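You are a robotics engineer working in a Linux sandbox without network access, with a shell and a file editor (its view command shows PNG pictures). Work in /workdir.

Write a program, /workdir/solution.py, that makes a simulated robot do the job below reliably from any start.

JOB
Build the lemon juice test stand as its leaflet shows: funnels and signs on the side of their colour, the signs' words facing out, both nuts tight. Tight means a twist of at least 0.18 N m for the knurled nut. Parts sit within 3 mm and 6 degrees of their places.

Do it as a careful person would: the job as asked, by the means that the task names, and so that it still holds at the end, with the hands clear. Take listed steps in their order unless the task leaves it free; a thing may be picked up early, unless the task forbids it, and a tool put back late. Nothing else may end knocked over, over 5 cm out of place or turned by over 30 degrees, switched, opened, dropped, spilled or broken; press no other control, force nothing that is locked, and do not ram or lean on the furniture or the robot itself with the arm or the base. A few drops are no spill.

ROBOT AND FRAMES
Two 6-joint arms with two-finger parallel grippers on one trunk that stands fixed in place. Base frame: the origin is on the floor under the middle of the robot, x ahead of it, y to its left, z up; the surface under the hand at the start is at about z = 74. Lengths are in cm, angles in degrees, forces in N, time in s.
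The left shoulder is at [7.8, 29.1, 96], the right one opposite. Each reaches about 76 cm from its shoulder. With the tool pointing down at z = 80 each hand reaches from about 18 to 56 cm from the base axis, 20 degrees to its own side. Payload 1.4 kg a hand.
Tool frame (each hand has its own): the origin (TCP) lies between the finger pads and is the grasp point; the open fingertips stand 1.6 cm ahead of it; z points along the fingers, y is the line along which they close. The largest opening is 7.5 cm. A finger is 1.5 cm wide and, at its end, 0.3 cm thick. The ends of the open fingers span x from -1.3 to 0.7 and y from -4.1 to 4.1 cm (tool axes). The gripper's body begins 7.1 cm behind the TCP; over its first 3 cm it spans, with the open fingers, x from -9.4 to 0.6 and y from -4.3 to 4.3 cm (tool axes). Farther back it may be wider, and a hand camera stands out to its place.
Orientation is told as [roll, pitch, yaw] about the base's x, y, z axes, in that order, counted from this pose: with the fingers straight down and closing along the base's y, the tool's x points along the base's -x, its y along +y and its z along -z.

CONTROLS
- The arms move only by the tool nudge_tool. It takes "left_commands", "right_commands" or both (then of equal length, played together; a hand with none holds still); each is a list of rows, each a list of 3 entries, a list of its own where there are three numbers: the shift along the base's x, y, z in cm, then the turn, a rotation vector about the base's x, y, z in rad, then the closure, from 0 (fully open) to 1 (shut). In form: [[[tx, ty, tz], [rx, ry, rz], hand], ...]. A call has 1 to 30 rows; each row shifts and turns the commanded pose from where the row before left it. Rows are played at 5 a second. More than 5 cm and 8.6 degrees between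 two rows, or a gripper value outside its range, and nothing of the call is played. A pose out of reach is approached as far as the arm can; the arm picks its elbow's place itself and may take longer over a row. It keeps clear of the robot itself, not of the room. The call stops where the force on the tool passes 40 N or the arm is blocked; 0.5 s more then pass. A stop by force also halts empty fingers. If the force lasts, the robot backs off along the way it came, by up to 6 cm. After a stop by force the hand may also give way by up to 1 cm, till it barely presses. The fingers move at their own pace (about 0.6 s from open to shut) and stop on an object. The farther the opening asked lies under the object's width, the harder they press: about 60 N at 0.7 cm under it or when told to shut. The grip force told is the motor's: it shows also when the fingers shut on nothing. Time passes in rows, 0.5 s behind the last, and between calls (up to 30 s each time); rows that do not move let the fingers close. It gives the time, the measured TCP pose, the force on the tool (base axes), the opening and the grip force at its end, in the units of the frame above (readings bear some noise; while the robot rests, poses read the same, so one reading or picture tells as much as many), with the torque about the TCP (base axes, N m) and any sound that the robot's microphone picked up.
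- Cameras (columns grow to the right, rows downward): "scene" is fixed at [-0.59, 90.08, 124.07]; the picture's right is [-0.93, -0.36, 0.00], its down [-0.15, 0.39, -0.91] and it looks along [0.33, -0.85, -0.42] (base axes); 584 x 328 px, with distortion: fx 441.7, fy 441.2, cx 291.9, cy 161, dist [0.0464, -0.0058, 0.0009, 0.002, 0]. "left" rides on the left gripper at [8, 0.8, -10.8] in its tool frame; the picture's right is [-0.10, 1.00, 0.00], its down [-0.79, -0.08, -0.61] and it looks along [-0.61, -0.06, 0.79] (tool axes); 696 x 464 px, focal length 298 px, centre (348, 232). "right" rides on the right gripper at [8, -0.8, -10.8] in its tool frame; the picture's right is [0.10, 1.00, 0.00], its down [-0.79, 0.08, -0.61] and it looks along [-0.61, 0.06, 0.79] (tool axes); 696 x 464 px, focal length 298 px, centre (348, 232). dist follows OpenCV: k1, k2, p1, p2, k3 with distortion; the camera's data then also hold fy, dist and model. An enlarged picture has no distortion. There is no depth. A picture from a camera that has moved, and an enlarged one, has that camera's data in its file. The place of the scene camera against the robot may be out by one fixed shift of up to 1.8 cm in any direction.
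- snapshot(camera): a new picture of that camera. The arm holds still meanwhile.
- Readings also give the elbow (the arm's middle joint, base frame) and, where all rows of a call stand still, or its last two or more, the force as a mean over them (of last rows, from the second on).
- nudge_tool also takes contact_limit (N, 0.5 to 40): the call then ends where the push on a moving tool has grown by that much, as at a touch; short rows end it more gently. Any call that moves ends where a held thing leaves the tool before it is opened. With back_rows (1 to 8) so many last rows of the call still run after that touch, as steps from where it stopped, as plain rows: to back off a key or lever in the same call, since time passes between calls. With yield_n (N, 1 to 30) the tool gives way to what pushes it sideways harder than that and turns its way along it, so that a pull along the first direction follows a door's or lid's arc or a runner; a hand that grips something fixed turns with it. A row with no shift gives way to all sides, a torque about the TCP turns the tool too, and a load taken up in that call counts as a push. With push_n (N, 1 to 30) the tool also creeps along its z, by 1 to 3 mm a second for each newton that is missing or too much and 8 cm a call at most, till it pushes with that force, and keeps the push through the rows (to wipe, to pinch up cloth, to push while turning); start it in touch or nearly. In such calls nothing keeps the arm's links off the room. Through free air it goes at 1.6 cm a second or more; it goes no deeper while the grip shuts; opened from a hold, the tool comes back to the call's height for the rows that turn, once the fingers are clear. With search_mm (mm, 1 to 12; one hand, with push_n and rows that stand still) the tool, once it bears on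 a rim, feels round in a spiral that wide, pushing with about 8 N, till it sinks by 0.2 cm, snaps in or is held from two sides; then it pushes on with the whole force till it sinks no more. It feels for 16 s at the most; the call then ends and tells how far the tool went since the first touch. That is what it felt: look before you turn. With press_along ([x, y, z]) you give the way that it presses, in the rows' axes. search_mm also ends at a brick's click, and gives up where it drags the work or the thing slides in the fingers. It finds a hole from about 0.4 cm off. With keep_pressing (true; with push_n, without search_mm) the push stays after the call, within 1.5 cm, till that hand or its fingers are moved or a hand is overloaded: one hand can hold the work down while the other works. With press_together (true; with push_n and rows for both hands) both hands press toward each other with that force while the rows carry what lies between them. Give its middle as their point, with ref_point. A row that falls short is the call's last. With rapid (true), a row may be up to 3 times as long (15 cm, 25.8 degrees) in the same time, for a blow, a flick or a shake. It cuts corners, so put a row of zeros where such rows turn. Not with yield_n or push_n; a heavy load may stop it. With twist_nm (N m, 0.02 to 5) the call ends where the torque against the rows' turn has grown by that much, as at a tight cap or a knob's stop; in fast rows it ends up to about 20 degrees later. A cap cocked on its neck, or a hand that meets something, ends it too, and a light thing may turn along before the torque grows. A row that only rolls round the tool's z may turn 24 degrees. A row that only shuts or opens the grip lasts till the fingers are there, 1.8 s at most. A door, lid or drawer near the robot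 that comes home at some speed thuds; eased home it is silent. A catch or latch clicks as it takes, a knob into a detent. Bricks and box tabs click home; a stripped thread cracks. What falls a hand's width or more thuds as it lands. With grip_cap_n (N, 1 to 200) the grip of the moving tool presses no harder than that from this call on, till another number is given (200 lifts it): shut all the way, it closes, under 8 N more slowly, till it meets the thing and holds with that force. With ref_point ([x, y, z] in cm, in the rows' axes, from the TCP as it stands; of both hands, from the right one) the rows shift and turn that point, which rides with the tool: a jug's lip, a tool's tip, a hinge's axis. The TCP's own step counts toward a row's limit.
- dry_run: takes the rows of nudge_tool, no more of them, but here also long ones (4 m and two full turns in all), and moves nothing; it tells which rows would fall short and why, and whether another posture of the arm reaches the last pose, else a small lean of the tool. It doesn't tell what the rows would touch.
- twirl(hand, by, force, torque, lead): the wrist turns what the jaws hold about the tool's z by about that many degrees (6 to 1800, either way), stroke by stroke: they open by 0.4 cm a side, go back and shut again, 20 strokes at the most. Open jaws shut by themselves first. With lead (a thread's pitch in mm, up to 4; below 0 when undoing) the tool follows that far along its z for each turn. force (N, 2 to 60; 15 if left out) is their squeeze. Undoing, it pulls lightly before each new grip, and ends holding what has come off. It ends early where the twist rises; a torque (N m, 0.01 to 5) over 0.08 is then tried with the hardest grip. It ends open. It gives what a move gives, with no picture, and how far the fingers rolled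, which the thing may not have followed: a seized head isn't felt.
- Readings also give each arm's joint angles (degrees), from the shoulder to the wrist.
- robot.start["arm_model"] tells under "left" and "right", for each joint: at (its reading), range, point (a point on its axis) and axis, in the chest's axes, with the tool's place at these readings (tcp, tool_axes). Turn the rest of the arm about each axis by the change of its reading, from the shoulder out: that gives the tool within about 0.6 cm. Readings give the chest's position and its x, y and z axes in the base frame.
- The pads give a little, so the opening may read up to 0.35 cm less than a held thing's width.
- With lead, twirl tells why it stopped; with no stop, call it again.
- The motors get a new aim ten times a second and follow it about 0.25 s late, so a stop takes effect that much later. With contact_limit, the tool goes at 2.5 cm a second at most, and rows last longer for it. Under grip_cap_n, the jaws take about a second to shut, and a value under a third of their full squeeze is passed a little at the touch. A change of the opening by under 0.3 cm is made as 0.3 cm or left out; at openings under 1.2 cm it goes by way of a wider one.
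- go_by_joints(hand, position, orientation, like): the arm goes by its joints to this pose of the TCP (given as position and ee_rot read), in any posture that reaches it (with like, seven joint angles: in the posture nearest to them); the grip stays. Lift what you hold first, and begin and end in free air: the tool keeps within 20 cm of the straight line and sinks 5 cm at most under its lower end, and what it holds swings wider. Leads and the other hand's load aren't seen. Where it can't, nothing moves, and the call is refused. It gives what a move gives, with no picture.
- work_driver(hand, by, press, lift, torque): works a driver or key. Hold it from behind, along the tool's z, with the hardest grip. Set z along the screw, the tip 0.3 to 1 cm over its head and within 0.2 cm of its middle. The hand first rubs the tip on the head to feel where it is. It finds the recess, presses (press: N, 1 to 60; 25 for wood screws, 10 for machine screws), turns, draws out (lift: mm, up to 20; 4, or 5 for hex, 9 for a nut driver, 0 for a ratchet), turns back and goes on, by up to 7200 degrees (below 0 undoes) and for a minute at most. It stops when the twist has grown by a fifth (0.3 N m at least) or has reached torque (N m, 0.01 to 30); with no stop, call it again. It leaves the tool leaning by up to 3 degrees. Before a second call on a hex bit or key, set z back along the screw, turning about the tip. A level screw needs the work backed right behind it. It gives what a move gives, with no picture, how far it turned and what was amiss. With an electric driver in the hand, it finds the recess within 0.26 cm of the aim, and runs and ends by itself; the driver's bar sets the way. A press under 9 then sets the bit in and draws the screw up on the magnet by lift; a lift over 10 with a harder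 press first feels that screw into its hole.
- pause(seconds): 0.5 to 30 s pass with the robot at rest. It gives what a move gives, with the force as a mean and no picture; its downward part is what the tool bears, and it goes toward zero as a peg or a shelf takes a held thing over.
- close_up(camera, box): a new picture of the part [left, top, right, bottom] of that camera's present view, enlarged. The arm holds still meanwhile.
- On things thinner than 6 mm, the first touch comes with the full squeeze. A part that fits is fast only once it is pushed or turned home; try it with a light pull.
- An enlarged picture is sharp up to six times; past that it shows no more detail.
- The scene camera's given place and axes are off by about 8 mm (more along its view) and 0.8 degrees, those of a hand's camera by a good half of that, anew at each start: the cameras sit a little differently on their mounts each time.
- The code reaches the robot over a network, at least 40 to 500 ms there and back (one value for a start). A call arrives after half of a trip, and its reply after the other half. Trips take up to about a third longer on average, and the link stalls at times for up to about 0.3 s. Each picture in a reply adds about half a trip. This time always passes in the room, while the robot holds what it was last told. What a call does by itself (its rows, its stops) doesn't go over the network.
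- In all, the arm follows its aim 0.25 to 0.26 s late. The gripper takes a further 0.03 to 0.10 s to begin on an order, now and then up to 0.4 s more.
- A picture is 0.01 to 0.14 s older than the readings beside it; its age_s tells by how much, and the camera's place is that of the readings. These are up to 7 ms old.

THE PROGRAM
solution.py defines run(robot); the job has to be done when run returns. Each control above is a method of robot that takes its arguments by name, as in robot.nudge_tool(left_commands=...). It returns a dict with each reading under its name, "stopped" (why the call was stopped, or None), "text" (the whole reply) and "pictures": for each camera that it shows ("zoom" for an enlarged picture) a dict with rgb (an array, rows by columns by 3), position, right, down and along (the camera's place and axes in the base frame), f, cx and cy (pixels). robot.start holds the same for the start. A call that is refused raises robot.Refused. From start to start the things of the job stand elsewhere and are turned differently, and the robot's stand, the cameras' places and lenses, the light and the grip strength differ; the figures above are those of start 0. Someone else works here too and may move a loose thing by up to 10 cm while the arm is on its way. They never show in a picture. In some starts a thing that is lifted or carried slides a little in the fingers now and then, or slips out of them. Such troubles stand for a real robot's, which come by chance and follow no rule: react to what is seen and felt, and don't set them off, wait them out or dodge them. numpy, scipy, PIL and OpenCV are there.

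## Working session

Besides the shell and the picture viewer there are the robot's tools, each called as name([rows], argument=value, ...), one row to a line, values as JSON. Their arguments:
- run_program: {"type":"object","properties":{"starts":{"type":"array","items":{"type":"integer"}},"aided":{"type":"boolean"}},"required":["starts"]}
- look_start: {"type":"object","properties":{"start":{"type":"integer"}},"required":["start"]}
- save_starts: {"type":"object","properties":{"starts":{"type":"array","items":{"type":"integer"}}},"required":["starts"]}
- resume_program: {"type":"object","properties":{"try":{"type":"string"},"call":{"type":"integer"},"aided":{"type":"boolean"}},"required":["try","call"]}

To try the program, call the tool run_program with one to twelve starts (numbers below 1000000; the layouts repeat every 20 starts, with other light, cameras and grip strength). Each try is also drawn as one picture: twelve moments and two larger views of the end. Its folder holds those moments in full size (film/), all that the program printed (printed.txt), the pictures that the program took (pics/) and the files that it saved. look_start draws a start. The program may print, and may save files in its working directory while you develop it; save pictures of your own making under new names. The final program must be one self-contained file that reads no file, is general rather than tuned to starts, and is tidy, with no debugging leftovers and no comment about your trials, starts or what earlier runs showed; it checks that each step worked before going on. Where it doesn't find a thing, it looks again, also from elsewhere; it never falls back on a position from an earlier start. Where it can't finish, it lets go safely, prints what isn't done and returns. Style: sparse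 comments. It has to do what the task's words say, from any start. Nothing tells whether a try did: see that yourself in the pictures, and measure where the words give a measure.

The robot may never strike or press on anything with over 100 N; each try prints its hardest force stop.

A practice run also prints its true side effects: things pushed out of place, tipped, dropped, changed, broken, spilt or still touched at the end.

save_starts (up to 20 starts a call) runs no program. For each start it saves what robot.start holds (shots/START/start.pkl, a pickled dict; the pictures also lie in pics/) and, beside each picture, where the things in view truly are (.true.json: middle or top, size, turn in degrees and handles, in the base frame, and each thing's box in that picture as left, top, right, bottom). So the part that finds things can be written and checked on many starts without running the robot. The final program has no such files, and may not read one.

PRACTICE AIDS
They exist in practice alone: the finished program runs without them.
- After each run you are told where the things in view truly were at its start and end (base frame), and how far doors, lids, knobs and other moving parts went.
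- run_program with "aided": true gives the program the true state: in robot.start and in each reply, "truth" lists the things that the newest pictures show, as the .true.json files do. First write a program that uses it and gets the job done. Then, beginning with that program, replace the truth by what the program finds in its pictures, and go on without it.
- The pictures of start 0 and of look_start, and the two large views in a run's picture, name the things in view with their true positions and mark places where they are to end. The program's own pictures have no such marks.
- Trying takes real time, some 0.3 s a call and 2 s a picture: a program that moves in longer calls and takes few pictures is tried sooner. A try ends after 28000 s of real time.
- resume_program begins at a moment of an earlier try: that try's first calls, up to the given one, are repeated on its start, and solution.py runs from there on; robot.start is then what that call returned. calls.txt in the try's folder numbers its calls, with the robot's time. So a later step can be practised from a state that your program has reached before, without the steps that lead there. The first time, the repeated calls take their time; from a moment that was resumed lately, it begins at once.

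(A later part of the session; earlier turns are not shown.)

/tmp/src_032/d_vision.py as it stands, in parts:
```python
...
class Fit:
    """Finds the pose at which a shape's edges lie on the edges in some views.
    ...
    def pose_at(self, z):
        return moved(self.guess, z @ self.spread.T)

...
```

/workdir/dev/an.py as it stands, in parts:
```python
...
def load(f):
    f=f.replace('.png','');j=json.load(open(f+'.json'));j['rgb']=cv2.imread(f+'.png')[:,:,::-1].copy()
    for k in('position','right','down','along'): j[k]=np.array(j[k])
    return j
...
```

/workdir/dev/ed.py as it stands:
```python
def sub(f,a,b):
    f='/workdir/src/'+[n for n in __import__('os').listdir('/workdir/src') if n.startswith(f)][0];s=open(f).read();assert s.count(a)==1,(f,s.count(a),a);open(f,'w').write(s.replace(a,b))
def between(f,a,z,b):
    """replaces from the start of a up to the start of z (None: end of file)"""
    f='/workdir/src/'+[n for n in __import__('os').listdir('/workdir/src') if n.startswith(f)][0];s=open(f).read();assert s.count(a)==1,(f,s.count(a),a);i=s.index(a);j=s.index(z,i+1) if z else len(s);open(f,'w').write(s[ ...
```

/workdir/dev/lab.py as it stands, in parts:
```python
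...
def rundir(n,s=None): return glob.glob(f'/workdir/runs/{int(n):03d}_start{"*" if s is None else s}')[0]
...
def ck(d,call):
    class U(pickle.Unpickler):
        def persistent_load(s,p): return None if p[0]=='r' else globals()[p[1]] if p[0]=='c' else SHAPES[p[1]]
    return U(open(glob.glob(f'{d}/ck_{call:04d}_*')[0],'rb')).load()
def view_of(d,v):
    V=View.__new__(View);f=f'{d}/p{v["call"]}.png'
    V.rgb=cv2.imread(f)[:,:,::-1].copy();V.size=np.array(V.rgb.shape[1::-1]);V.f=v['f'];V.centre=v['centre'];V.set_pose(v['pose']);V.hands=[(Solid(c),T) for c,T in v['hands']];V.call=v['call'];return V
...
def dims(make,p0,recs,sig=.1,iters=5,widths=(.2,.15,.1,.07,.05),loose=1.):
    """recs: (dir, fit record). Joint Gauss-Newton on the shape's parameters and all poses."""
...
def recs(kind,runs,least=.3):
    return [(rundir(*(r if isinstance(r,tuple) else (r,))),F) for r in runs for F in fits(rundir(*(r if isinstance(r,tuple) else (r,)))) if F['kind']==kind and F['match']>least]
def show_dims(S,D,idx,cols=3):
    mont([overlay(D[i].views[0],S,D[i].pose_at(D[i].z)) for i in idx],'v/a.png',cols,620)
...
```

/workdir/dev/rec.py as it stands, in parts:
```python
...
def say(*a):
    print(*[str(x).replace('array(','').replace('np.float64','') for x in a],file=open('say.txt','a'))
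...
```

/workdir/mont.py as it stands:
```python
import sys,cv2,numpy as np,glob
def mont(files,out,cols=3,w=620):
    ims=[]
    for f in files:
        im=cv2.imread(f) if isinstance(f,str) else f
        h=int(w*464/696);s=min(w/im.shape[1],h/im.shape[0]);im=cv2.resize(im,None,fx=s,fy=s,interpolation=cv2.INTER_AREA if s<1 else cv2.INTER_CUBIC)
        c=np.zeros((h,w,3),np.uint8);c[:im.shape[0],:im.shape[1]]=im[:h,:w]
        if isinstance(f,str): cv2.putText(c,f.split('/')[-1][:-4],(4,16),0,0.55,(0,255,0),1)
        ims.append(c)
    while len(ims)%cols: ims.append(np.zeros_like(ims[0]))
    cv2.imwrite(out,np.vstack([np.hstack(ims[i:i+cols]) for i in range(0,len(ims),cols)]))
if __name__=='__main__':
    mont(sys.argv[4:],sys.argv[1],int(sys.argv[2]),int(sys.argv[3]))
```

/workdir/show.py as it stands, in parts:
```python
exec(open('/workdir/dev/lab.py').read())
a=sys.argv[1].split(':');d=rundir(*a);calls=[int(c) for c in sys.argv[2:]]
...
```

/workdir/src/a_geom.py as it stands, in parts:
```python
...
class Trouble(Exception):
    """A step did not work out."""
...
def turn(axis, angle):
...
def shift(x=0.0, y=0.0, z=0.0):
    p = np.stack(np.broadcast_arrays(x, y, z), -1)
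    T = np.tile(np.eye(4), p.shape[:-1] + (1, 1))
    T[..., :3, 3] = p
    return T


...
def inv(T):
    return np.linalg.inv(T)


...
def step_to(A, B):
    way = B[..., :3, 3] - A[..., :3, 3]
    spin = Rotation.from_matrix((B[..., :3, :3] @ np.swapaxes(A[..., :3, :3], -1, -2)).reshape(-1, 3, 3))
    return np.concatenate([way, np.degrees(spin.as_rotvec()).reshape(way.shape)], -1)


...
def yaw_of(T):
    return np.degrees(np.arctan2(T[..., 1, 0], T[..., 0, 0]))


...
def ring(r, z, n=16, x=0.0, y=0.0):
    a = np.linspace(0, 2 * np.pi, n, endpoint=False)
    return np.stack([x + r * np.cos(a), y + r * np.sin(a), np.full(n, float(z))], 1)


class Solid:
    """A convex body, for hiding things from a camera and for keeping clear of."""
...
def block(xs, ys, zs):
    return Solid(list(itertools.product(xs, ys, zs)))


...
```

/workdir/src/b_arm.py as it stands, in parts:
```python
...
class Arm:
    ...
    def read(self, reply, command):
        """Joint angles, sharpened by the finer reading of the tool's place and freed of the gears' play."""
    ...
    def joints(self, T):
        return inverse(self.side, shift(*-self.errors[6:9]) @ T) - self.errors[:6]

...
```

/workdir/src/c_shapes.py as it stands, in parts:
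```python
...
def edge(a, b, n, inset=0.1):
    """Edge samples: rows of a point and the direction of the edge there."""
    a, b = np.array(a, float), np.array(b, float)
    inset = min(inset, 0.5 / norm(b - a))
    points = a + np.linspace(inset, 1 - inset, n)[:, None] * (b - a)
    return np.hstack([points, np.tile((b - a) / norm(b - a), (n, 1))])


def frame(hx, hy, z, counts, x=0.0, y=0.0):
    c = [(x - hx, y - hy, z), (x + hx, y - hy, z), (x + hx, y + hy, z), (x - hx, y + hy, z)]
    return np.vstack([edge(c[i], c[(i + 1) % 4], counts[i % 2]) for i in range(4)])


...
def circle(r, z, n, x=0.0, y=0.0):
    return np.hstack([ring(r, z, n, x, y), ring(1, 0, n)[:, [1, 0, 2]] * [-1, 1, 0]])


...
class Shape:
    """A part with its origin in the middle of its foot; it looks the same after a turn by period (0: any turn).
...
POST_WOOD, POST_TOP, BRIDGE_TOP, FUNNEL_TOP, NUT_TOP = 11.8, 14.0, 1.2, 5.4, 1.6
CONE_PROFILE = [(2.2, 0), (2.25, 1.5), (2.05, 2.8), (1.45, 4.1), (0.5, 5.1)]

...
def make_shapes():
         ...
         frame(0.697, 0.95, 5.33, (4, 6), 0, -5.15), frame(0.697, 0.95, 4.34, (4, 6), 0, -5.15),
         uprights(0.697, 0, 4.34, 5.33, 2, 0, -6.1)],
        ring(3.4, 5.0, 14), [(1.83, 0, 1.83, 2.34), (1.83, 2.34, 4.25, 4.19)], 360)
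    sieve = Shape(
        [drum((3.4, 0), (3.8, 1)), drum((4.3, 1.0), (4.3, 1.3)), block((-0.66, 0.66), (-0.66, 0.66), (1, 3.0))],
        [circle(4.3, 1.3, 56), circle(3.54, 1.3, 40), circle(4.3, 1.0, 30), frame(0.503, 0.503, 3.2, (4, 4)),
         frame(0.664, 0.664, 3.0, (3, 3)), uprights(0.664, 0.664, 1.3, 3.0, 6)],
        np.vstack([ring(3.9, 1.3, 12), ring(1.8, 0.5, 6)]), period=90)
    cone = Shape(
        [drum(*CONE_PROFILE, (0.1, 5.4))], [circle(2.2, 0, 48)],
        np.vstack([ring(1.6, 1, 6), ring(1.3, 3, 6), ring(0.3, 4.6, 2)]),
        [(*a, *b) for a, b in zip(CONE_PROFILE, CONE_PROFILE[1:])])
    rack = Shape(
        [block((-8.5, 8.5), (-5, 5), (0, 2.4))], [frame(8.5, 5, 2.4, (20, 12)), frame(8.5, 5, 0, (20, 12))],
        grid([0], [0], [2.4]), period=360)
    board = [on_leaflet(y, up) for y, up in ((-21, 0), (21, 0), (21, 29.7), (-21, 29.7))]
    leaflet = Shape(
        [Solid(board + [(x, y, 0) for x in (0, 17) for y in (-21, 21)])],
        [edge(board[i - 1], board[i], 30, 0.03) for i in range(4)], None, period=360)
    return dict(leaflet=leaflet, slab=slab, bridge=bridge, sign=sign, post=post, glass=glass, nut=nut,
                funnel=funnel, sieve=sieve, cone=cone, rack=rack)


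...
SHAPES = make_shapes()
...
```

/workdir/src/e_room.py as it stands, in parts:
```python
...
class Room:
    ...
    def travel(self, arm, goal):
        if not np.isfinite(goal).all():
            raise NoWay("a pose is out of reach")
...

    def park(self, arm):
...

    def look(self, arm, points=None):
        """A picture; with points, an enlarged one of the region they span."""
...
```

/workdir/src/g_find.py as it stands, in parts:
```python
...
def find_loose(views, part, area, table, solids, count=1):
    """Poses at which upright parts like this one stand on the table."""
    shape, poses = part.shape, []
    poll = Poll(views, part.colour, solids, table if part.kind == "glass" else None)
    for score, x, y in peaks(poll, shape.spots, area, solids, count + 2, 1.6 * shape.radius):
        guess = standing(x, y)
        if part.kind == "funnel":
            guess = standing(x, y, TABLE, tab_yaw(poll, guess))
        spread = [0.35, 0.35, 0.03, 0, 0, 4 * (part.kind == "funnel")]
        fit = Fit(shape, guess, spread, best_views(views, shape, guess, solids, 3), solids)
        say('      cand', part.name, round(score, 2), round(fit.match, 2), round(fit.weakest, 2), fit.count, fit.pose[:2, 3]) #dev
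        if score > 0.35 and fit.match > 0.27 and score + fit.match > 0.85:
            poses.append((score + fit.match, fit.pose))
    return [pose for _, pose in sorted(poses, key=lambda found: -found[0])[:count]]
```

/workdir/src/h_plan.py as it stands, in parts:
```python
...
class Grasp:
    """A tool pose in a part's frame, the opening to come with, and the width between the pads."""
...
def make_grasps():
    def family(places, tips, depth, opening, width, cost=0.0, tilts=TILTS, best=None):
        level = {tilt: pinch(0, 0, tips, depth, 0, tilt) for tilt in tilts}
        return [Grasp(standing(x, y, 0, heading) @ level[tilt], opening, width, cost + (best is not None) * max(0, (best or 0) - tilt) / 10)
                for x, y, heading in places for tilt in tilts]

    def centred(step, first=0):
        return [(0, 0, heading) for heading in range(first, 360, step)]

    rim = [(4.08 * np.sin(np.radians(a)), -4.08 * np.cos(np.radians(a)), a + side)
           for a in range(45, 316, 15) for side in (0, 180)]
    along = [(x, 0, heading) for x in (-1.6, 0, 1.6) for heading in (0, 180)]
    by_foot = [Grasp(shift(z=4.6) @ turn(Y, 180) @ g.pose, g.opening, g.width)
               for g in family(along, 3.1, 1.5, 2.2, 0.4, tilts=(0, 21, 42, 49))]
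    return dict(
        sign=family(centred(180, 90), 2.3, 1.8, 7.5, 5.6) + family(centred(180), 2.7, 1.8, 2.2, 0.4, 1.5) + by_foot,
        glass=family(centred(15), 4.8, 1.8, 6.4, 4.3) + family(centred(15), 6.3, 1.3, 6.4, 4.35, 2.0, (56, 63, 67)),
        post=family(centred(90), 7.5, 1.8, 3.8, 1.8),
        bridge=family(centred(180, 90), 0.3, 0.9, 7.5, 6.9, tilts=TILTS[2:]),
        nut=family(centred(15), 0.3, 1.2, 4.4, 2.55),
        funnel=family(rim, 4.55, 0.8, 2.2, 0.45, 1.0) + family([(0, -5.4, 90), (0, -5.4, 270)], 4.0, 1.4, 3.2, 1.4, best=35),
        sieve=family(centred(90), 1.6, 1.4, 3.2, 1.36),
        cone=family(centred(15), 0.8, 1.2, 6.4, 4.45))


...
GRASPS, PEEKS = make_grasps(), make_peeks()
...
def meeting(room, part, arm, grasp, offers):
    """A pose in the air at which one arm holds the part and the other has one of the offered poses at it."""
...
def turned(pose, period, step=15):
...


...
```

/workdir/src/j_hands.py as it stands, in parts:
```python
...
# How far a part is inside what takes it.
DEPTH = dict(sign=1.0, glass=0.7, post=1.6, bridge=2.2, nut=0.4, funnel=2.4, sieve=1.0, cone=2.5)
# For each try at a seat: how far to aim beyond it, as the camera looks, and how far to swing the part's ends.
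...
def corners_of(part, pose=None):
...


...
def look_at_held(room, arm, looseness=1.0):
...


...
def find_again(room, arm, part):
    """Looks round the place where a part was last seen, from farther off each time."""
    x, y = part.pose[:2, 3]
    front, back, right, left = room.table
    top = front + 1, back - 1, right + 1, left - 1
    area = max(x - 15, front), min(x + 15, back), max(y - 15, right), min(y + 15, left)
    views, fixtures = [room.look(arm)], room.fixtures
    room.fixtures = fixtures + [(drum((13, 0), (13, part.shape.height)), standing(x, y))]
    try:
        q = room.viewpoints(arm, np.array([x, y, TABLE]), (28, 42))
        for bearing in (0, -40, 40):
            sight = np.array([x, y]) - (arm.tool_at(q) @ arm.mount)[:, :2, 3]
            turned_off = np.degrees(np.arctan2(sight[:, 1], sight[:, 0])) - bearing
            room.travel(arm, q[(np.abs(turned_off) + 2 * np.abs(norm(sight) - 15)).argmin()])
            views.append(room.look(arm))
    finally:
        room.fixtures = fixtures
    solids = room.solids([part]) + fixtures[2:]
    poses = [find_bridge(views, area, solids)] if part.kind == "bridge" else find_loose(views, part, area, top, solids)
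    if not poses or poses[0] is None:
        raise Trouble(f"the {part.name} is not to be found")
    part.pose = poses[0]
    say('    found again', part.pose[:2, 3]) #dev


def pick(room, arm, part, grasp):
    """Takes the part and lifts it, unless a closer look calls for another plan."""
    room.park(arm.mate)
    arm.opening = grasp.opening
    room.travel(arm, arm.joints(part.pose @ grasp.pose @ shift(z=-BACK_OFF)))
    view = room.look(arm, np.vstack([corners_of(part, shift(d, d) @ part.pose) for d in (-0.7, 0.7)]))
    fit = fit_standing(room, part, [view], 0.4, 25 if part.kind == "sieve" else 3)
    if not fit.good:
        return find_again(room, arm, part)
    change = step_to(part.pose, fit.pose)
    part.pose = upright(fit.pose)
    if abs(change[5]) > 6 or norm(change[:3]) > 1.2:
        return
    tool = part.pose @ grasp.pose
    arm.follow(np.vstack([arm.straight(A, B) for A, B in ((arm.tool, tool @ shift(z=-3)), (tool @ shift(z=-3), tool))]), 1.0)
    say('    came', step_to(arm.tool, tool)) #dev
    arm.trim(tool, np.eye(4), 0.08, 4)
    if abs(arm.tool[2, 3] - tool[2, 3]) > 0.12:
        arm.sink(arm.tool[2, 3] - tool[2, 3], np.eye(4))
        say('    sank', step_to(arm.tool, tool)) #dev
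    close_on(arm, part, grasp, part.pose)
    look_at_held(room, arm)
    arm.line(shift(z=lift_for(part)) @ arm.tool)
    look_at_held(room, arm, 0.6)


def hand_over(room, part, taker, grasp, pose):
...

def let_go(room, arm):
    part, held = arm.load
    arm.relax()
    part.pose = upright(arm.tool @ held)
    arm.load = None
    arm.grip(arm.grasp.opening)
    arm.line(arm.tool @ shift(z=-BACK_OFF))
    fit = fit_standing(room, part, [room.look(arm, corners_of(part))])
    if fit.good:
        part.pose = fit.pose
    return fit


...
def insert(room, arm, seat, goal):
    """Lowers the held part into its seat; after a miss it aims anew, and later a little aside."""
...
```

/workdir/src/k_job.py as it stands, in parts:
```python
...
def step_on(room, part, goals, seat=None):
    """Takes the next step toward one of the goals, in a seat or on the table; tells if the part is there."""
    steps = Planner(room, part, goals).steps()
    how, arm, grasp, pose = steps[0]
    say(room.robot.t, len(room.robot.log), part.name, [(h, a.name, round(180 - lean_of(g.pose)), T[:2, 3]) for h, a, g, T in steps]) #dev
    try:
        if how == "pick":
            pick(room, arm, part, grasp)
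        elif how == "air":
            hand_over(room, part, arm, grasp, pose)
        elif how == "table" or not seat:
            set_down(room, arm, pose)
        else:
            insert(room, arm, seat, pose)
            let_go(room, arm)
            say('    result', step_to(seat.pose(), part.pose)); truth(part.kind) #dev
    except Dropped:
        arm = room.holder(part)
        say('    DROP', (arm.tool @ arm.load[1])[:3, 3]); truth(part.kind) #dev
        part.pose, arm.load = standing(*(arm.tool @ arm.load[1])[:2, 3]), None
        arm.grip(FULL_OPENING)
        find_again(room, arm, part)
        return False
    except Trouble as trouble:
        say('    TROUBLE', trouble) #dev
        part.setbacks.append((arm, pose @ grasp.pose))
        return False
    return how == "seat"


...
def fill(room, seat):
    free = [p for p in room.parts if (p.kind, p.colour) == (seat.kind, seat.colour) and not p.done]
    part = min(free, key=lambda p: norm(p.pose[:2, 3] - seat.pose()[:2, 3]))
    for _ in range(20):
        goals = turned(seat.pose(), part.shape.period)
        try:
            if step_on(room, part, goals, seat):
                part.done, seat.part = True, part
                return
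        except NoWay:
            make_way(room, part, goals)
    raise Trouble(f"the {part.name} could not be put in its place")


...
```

run_program(starts=[0], aided=true)

```text
start 0: the program ran to its end; ended at 176 s after 67 calls; force stops 0; side effects: jt reamer1 is still touched; picture: runs/037_start0/film.png
truly, at the start (base frame, cm): marble slab middle [44.0, 4.0, 75.1], turned -101.0 degrees; funnel bridge middle [30.9, 4.5, 74.6], turned -90.0 degrees; square post middle [52.0, 36.6, 81.4], turned -79.0 degrees; test glass middle [27.8, 44.2, 77.8], turned -43.0 degrees; blue sign middle [47.8, 27.7, 77.7], turned -79.0 degrees; blue funnel middle [66.7, -37.2, 76.7], turned -74.0 degrees; pip sieve middle [36.3, -21.1, 75.6], turned 177.0 degrees; reamer cone middle [21.5, 0.7, 76.7], turned 163.0 degrees; square post middle [53.3, 29.5, 81.4], turned -79.0 degrees; test glass middle [27.2, 35.1, 77.8], turned 159.0 degrees; red sign middle [46.1, 36.3, 77.7], turned -79.0 degrees; red funnel middle [53.4, -21.8, 76.7], turned -118.0 degrees; pip sieve middle [30.1, -34.3, 75.6], turned -23.0 degrees; reamer cone middle [40.6, -33.1, 76.7], turned -130.0 degrees; knurled nut middle [35.6, 23.3, 74.8], turned -103.0 degrees; knurled nut middle [23.8, 7.9, 74.8], turned 1.0 degrees
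truly, at the end (base frame, cm): marble slab middle [44.0, 4.0, 75.1], turned -101.0 degrees; funnel bridge middle [30.9, 4.5, 74.6], turned -90.0 degrees; square post middle [52.0, 36.6, 81.4], turned -79.0 degrees; test glass middle [27.8, 44.2, 77.8], turned -43.0 degrees; blue sign middle [47.8, 27.7, 77.7], turned -79.0 degrees; blue funnel middle [66.7, -37.2, 76.7], turned -74.0 degrees; pip sieve middle [36.3, -21.1, 75.6], turned 177.0 degrees; reamer cone middle [21.5, 0.7, 76.7], turned 163.0 degrees; square post middle [53.3, 29.5, 81.4], turned -79.0 degrees; test glass middle [27.2, 35.1, 77.8], turned 159.0 degrees; red sign middle [46.1, 36.3, 77.7], turned -79.0 degrees; red funnel middle [53.4, -21.8, 76.7], turned -118.0 degrees; pip sieve middle [30.1, -34.3, 75.6], turned -23.0 degrees; reamer cone middle [32.0, 0.1, 100.4], turned -167.0 degrees; knurled nut middle [35.6, 23.3, 74.8], turned -103.0 degrees; knurled nut middle [23.8, 7.9, 74.8], turned 1.0 degrees
```

```bash
cd /workdir && grep -A1 "PIC\|width\|Trace\|STOP" runs/037_start0/say.txt | grep -v "^--" | cut -c1-200; python3 - <<'E'
import re,sys
sys.path.insert(0,'/workdir')
from mont import mont
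import cv2
c=re.findall(r'PIC (\d+)',open('runs/037_start0/say.txt').read())
mont([cv2.imread(f'runs/037_start0/p{k}.png') for k in c],'v/a.png',3,620)
E
```

```text
PIC 49
    TRUE [('reamer cone', [21.5, 0.7, 76.7], 163.0, 0), ('reamer cone', [40.6, -33.1, 76.7], -130.0, 0)]
PIC 51
    TRUE [('reamer cone', [21.5, 0.7, 76.7], 163.0, 0), ('reamer cone', [40.6, -33.1, 76.7], -130.0, 0)]
PIC 53
    TRUE [('reamer cone', [21.5, 0.7, 76.7], 163.0, 0), ('reamer cone', [40.6, -33.1, 76.7], -130.0, 0)]
    width 4.62
PIC 56
    TRUE [('reamer cone', [21.5, 0.7, 76.7], 163.0, 0), ('reamer cone', [40.6, -32.9, 76.7], -129.0, 0)]
PIC 58
    TRUE [('reamer cone', [21.5, 0.7, 76.7], 163.0, 0), ('reamer cone', [40.3, -32.9, 80.4], -129.0, 1)]
PIC 60
    TRUE [('reamer cone', [21.5, 0.7, 76.7], 163.0, 0), ('reamer cone', [37.9, 0.2, 105.1], -152.0, 74)]
PIC 62
    TRUE [('reamer cone', [21.5, 0.7, 76.7], 163.0, 0), ('reamer cone', [37.9, 0.3, 105.2], -152.0, 74)]
PIC 65
    TRUE [('reamer cone', [21.5, 0.7, 76.7], 163.0, 0), ('reamer cone', [32.1, 0.1, 100.4], -167.0, 67)]
PIC 67
    TRUE [('reamer cone', [21.5, 0.7, 76.7], 163.0, 0), ('reamer cone', [32.0, 0.1, 100.4], -167.0, 67)]
```

View /workdir/v/a.png

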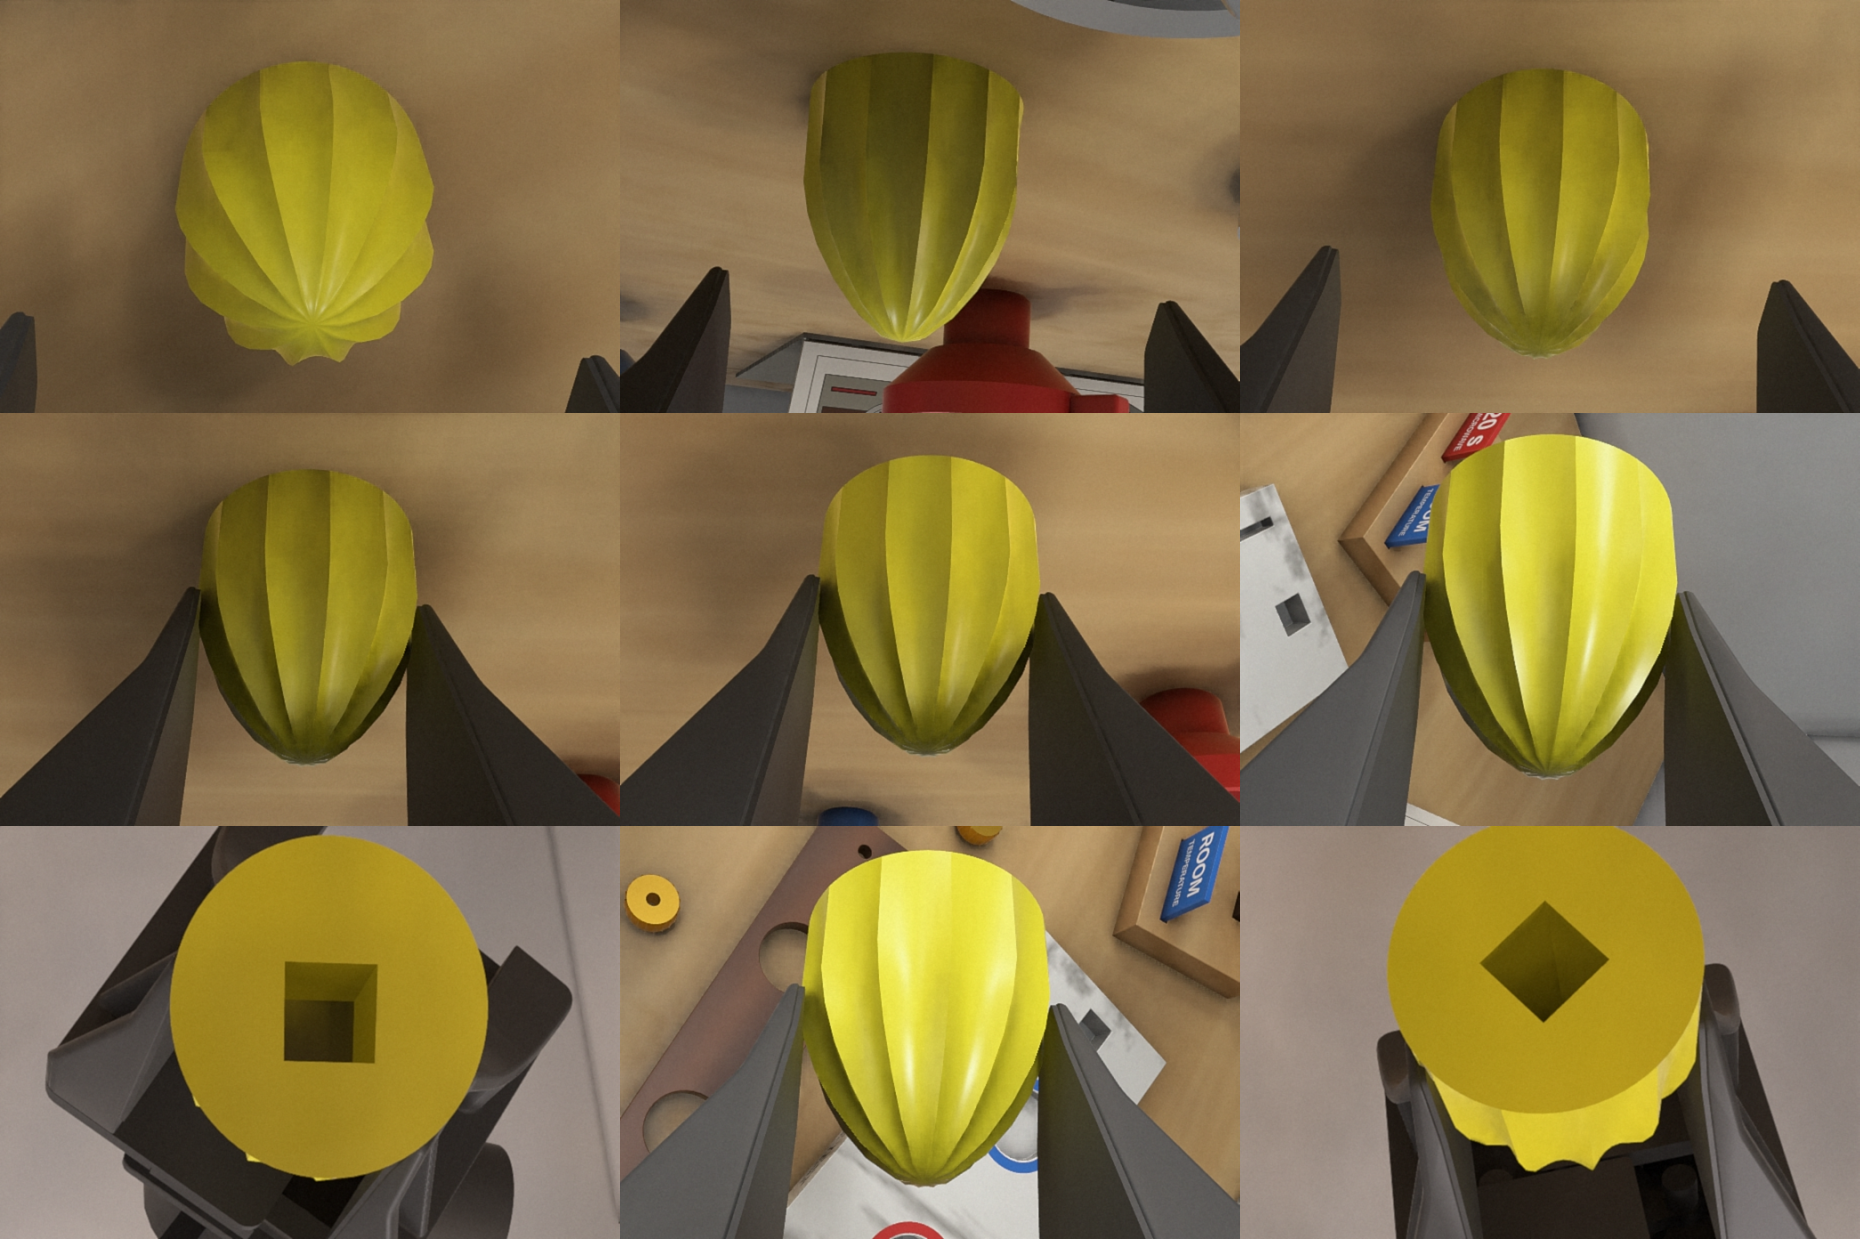

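```bash
cd /workdir && cat > /tmp/d6.py <<'E'
exec(open('/workdir/dev/lab.py').read())
ZS=[0,1.0,1.9,2.6,3.3,3.9,4.4,4.9,5.3]
def make(base,sock,**r):
    prof=list(zip(r.values(),ZS));A=np.stack([ring(a,z,10) for a,z in prof],1)
    E=[edge(a,b,3,.17) for rib in A for a,b in zip(rib[:-1],rib[1:])]
    return Shape([Solid(np.vstack([A.reshape(-1,3),ring(base,0,20)]))],E+[circle(base,0,60),frame(sock,sock,0,(8,8))],None,period=180)
p0=dict(base=2.4,sock=.69,r0=2.4,r1=2.35,r2=2.3,r3=2.05,r4=1.8,r5=1.45,r6=1.1,r7=.7,r8=.25)
d=rundir(37);room=ck(d,58);dy=yaw_of(room.parts[0].pose)+101;print(dy)
R=recs('cone',[37],0)[-9:];S=make(**p0);out=[]
for k,(d,F) in enumerate(R):
    v=view_of(d,F['views'][0]);g=F['guess']@turn(Z,-130+dy)
    fs=[Fit(S,g@turn(Z,a),[.25,.25,.25,1.5,1.5,1.5] if k>4 else [.25,.25,.15,.7,.7,3],[v]) for a in (0,9,18,27)]
    f=max(fs,key=lambda f:f.match);print(k,[round(f.match,2) for f in fs],step_to(np.eye(4),inv(g)@f.pose));out.append((d,dict(F,pose=f.pose,spread=np.diag([.2,.2,.2,1.,1,2]))))
S,D=dims(make,p0,out,sig=.15,widths=(.25,.2,.15,.1,.07,.05))
show_dims(S,D,[0,1,2,4,6,8])
for f,(d,F) in zip(D,R): print(step_to(np.eye(4),inv(F['guess']@turn(Z,-130+dy))@f.pose_at(f.z)))
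E
python3 /tmp/d6.py
```

```text
0.6976819694662737
0 [np.float64(0.41), np.float64(0.41), np.float64(0.42), np.float64(0.41)] [-0.05  0.34 -0.23  0.63  0.22 13.4 ]
1 [np.float64(0.5), np.float64(0.5), np.float64(0.48), np.float64(0.44)] [0.6  0.33 0.08 0.75 0.06 4.72]
2 [np.float64(0.49), np.float64(0.49), np.float64(0.49), np.float64(0.34)] [-0.04  0.39 -0.02  0.56 -0.04 12.17]
3 [np.float64(0.55), np.float64(0.56), np.float64(0.54), np.float64(0.47)] [-0.11  0.19 -0.05 -0.01  0.88  7.84]
4 [np.float64(0.54), np.float64(0.53), np.float64(0.53), np.float64(0.54)] [ 0.12 -0.09 -0.04  0.03  1.07  7.09]
5 [np.float64(0.53), np.float64(0.54), np.float64(0.54), np.float64(0.39)] [ 0.12 -0.09  0.    1.07  1.8   7.34]
6 [np.float64(0.91), np.float64(0.72), np.float64(0.69), np.float64(0.67)] [-0.22  0.23 -0.87  1.09 -0.39  0.26]
7 [np.float64(0.54), np.float64(0.54), np.float64(0.5), np.float64(0.36)] [ 0.12 -0.09  0.    1.1   1.78  7.29]
8 [np.float64(0.65), np.float64(0.54), np.float64(0.5), np.float64(0.48)] [-0.19  0.13 -0.74  0.95  0.15  1.04]
{'base': (2.384, 0.009), 'sock': (0.689, 0.004), 'r0': (2.405, 0.012), 'r1': (2.377, 0.011), 'r2': (2.295, 0.011), 'r3': (2.097, 0.012), 'r4': (1.827, 0.013), 'r5': (1.479, 0.014), 'r6': (1.107, 0.014), 'r7': (0.776, 0.017), 'r8': (0.243, 0.028)} [0.42 0.51 0.5  0.55 0.55 0.56 0.9  0.56 0.64]
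[-0.05  0.35 -0.33  0.64  0.4  13.16]
[0.45 0.4  0.04 1.46 1.26 4.75]
[-0.01  0.4   0.02  1.58  0.25 11.77]
[-0.09  0.2  -0.03  0.75  1.38  7.38]
[ 0.13 -0.09 -0.03  0.78  1.71  6.94]
[ 0.13 -0.08  0.03  2.11  2.68  6.71]
[-0.2   0.21 -0.97  1.12 -0.76  0.69]
[ 0.13 -0.07  0.    1.65  2.25  6.79]
[-0.13  0.06 -0.89  1.33  0.88  0.93]
```

View /workdir/v/a.png

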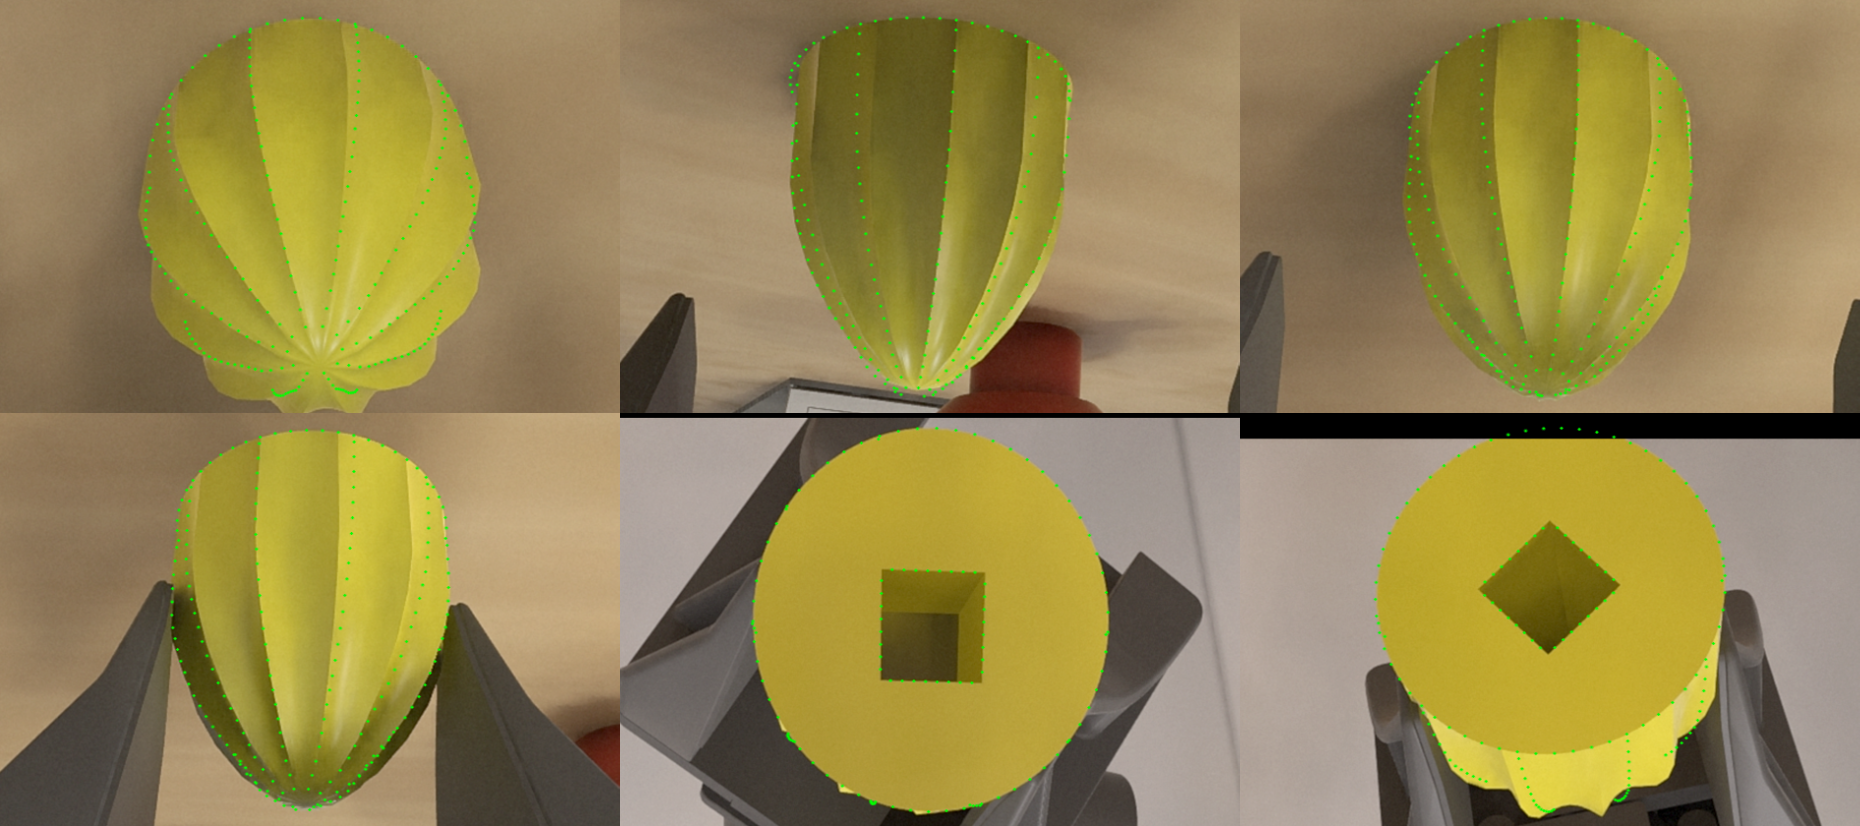

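```bash
cd /workdir && sed -i -e 's/ring(a,z,10)/ring(a,z,12)/' -e 's/ring(base,0,20)/ring(base,0,24)/' -e 's/for a in (0,9,18,27)/for a in (0,7.5,15,22.5)/' -e 's/^ZS=.*/ZS=[0,.9,1.8,2.4,3.0,3.6,4.2,4.8,5.25]/' -e 's/r0=2.4.*r8=.25/r0=2.4,r1=2.4,r2=2.4,r3=2.25,r4=2.05,r5=1.75,r6=1.35,r7=.85,r8=.3/' -e 's/\[round(f.match,2) for f in fs\]/np.array([f.match for f in fs])/' /tmp/d6.py && python3 /tmp/d6.py
```

```text
0.6976819694662737
0 [0.74 0.74 0.74 0.74] [-0.02  0.28  0.23  0.46 -0.29  0.51]
1 [0.63 0.63 0.63 0.63] [0.42 0.29 0.02 0.01 0.66 0.94]
2 [0.64 0.63 0.63 0.64] [ 0.06  0.27  0.2   0.12 -0.18 30.51]
3 [0.7  0.7  0.69 0.7 ] [ 0.01  0.13  0.09  0.27 -0.3   0.86]
4 [0.69 0.7  0.69 0.69] [ 0.2  -0.15  0.06 -0.02 -0.27  0.88]
5 [0.68 0.67 0.4  0.46] [ 0.21 -0.15  0.06  0.03 -0.31  0.66]
6 [0.85 0.85 0.67 0.64] [-0.22  0.23 -0.88  1.03 -0.29 -0.28]
7 [0.65 0.65 0.41 0.64] [ 0.19 -0.17  0.07  0.07  0.18  1.22]
8 [0.77 0.77 0.5  0.62] [-0.15  0.07 -0.86  2.33  1.03  0.36]
{'base': (2.363, 0.008), 'sock': (0.683, 0.004), 'r0': (2.37, 0.009), 'r1': (2.364, 0.008), 'r2': (2.374, 0.009), 'r3': (2.291, 0.009), 'r4': (2.11, 0.01), 'r5': (1.838, 0.012), 'r6': (1.461, 0.013), 'r7': (0.965, 0.018), 'r8': (0.356, 0.026)} [0.85 0.86 0.82 0.89 0.9  0.89 0.86 0.88 0.87]
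[ 0.01  0.18  0.21  0.08 -0.39  0.51]
[ 0.24  0.38 -0.12  0.2   0.7   0.59]
[ 0.02  0.3   0.06  0.28 -0.03 30.65]
[-0.06  0.17 -0.08 -0.17 -0.22  0.93]
[ 0.15 -0.11 -0.12 -0.69 -0.62  0.87]
[ 0.15 -0.11 -0.11 -0.67 -0.55  0.91]
[-0.19  0.19 -1.13  1.01 -0.06 -0.04]
[ 0.16 -0.11 -0.1  -0.59 -0.54  0.82]
[-0.11  0.02 -0.97  1.05  0.02  0.5 ]
```

View /workdir/v/a.png

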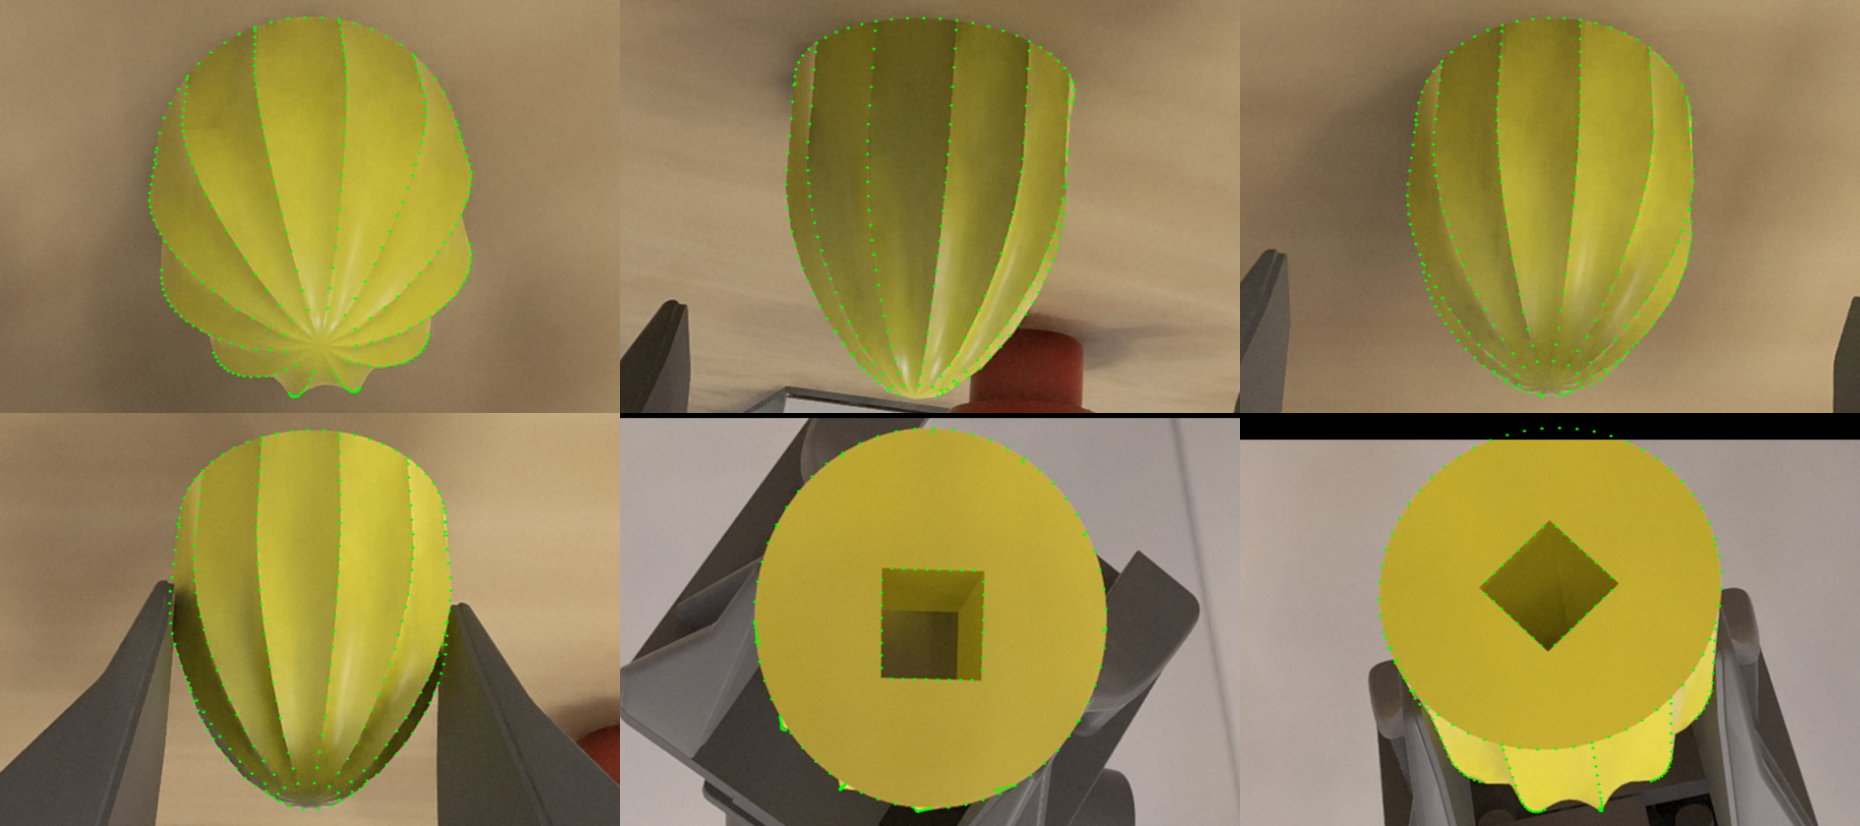

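```bash
cd /workdir && python3 - <<'E'
exec(open('/workdir/dev/ed.py').read())
sub('c_','CONE_PROFILE = [(2.2, 0), (2.25, 1.5), (2.05, 2.8), (1.45, 4.1), (0.5, 5.1)]','CONE_RIB = [(2.4, 0), (2.4, 0.9), (2.4, 1.85), (2.32, 2.43), (2.14, 3.04), (1.86, 3.65), (1.48, 4.25), (0.98, 4.86), (0.36, 5.32)]')
between('c_','    cone = Shape(','    rack = Shape(','''    ribs = np.stack([ring(r, z, 12) for r, z in CONE_RIB], 1)
    socket = Shape([block((-2, 2), (-2, 2), (0, 1))], [frame(0.69, 0.69, 0, (8, 8))], None)
    cone = Shape(
        [Solid(np.vstack([*ribs, ring(2.4, 0, 24)]))],
        [circle(2.395, 0, 72)] + [edge(a, b, 2 if a[2] < 3 else 1, 0.25) for rib in ribs for a, b in zip(rib, rib[1:])],
        np.vstack([ring(1.6, 1, 6), ring(1.3, 3, 6), ring(0.3, 4.6, 2)]), period=90)
''')
sub('c_','cone=cone, rack=rack)','cone=cone, socket=socket, rack=rack)')
sub('h_','cone=family(centred(15), 0.8, 1.2, 6.4, 4.45))','cone=family(centred(30, 15), 1.15, 1.0, 6.6, 4.65))')
sub('g_','''4 * (part.kind == "funnel")]''','''dict(funnel=4, cone=10).get(part.kind, 0)]''')
sub('j_','cone=2.5)','cone=2.9)')
sub('j_','''0.4, 25 if part.kind == "sieve" else 3)''','''0.4, 3 if part.keyed else dict(sieve=25, cone=9).get(part.kind, 3))''')
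sub('j_','''    part.pose = poses[0]
''','''    part.pose, part.keyed = poses[0], False
''')
sub('j_','''def let_go(room''','''def read_socket(room, arm):
    """Shows the held cone's underside to the other hand: the ribs leave open how its square socket lies."""
    (part, held), viewer = arm.load, arm.mate
    found = meeting(room, part, arm, Grasp(inv(held), arm.grasp.opening, arm.grasp.width), PEEKS)
    if not found:
        raise Trouble("the cone's underside can't be brought into view")
    pose, peek = found
    room.park(viewer)
    room.travel(arm, arm.joints(pose @ inv(held)))
    look_at_held(room, arm, 0.7)
    pose = arm.tool @ arm.load[1]
    room.travel(viewer, viewer.joints(pose @ peek.pose))
    view = room.look(viewer, np.vstack([corners_of(part, shift(d, d, d) @ pose) for d in (-1, 1)]))
    pose = Fit(part.shape, pose, [0.6, 0.6, 0.6, 2, 2, 2], [view]).pose
    matches = [Fit(SHAPES["socket"], pose @ turn(Z, yaw), [0.04] * 3 + [1.5] * 3, [view], search=False).match for yaw in (0, 30, 60)]
    say('    socket', np.array(matches)) #dev
    if max(matches) < sorted(matches)[1] + 0.2:
        raise Trouble("the cone's socket can't be made out")
    arm.load, part.keyed = (part, arm.load[1] @ turn(Z, 30 * np.argmax(matches))), True


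def let_go(room''')
sub('k_','''            hand_over(room, part, arm, grasp, pose)
''','''            hand_over(room, part, arm, grasp, pose)
        elif seat and part.kind == "cone" and not part.keyed:
            read_socket(room, arm)
            return False
''')
sub('k_','''turned(seat.pose(), part.shape.period)''','''turned(seat.pose(), 30 if part.kind == "cone" and not part.keyed else part.shape.period)''')
E
cat /tmp/q7.py | head -30; ls runs/*/views.pkl | tr '\n' ' '; grep -n "def bench" -A14 dev/lab.py
```

```text
exec(open('/workdir/dev/lab.py').read())
for d in sys.argv[1:]:
    room,V,slab=bench(d);s=int(d.split('start')[1]);TP=true_parts(s,slab);out=[]
    def say(*a):
        if 'cand' in a[0]:
            e=min(norm(p.pose[:2,3]-a[-1]) for p in TP if p.name==a[1]);out.append((a[1],e<2,a[2],a[3],a[4]))
    t=time.time();f,ok=take_stock(room,slab,V)
    bad=[(p.name,p.pose[:2,3]) for p in room.parts if p.kind!='rack' and min(norm(p.pose[:2,3]-o.pose[:2,3]) for o in TP if o.name==p.name)>1.3]
    print(d,ok,bad,round(time.time()-t))
    print('  true ',' '.join(f'{n[:4]} {a:.2f}/{b:.2f}' for n,e,a,b,c in out if e));print('  false',' '.join(f'{n[:4]} {a:.2f}/{b:.2f}' for n,e,a,b,c in out if not e and a>.2))
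runs/018_start0/views.pkl runs/018_start10/views.pkl runs/018_start13/views.pkl runs/018_start8/views.pkl 116:def bench(d):
117-    """room with calibrated arms, survey views, slab pose"""
118-    L=pickle.load(open(d+'/log.pkl','rb'));n=int(sorted(glob.glob(d+'/ck_*survey*'))[0].split('ck_')[1][:4]);old=ck(d,n)
119-    r=Fake();r.start=L[0][2];room=Room(r);V=[];A={a.name:a for a in room.arms}
120-    for a,o in zip(room.arms,old.arms): a.errors=o.errors
121-    for i,(name,kw,rep) in enumerate(L[:n+1]):
122-        if 'left_joint angles' in rep:
123-            for a in room.arms: a.read(rep,None)
124-        if name=='snapshot':
125-            a=A[kw['camera']];p=dict(rep['pictures'][a.name]);p['rgb']=cv2.imread(f'{d}/p{i}.png')[:,:,::-1].copy();v=View(p,a,hand_solids(a.tool,7.5));v.call=i;V.append(v)
126-    for a in room.arms: a.wood=wood_of([v for v in V if v.arm is a])
127-    return room,V,old.parts[0].pose
```

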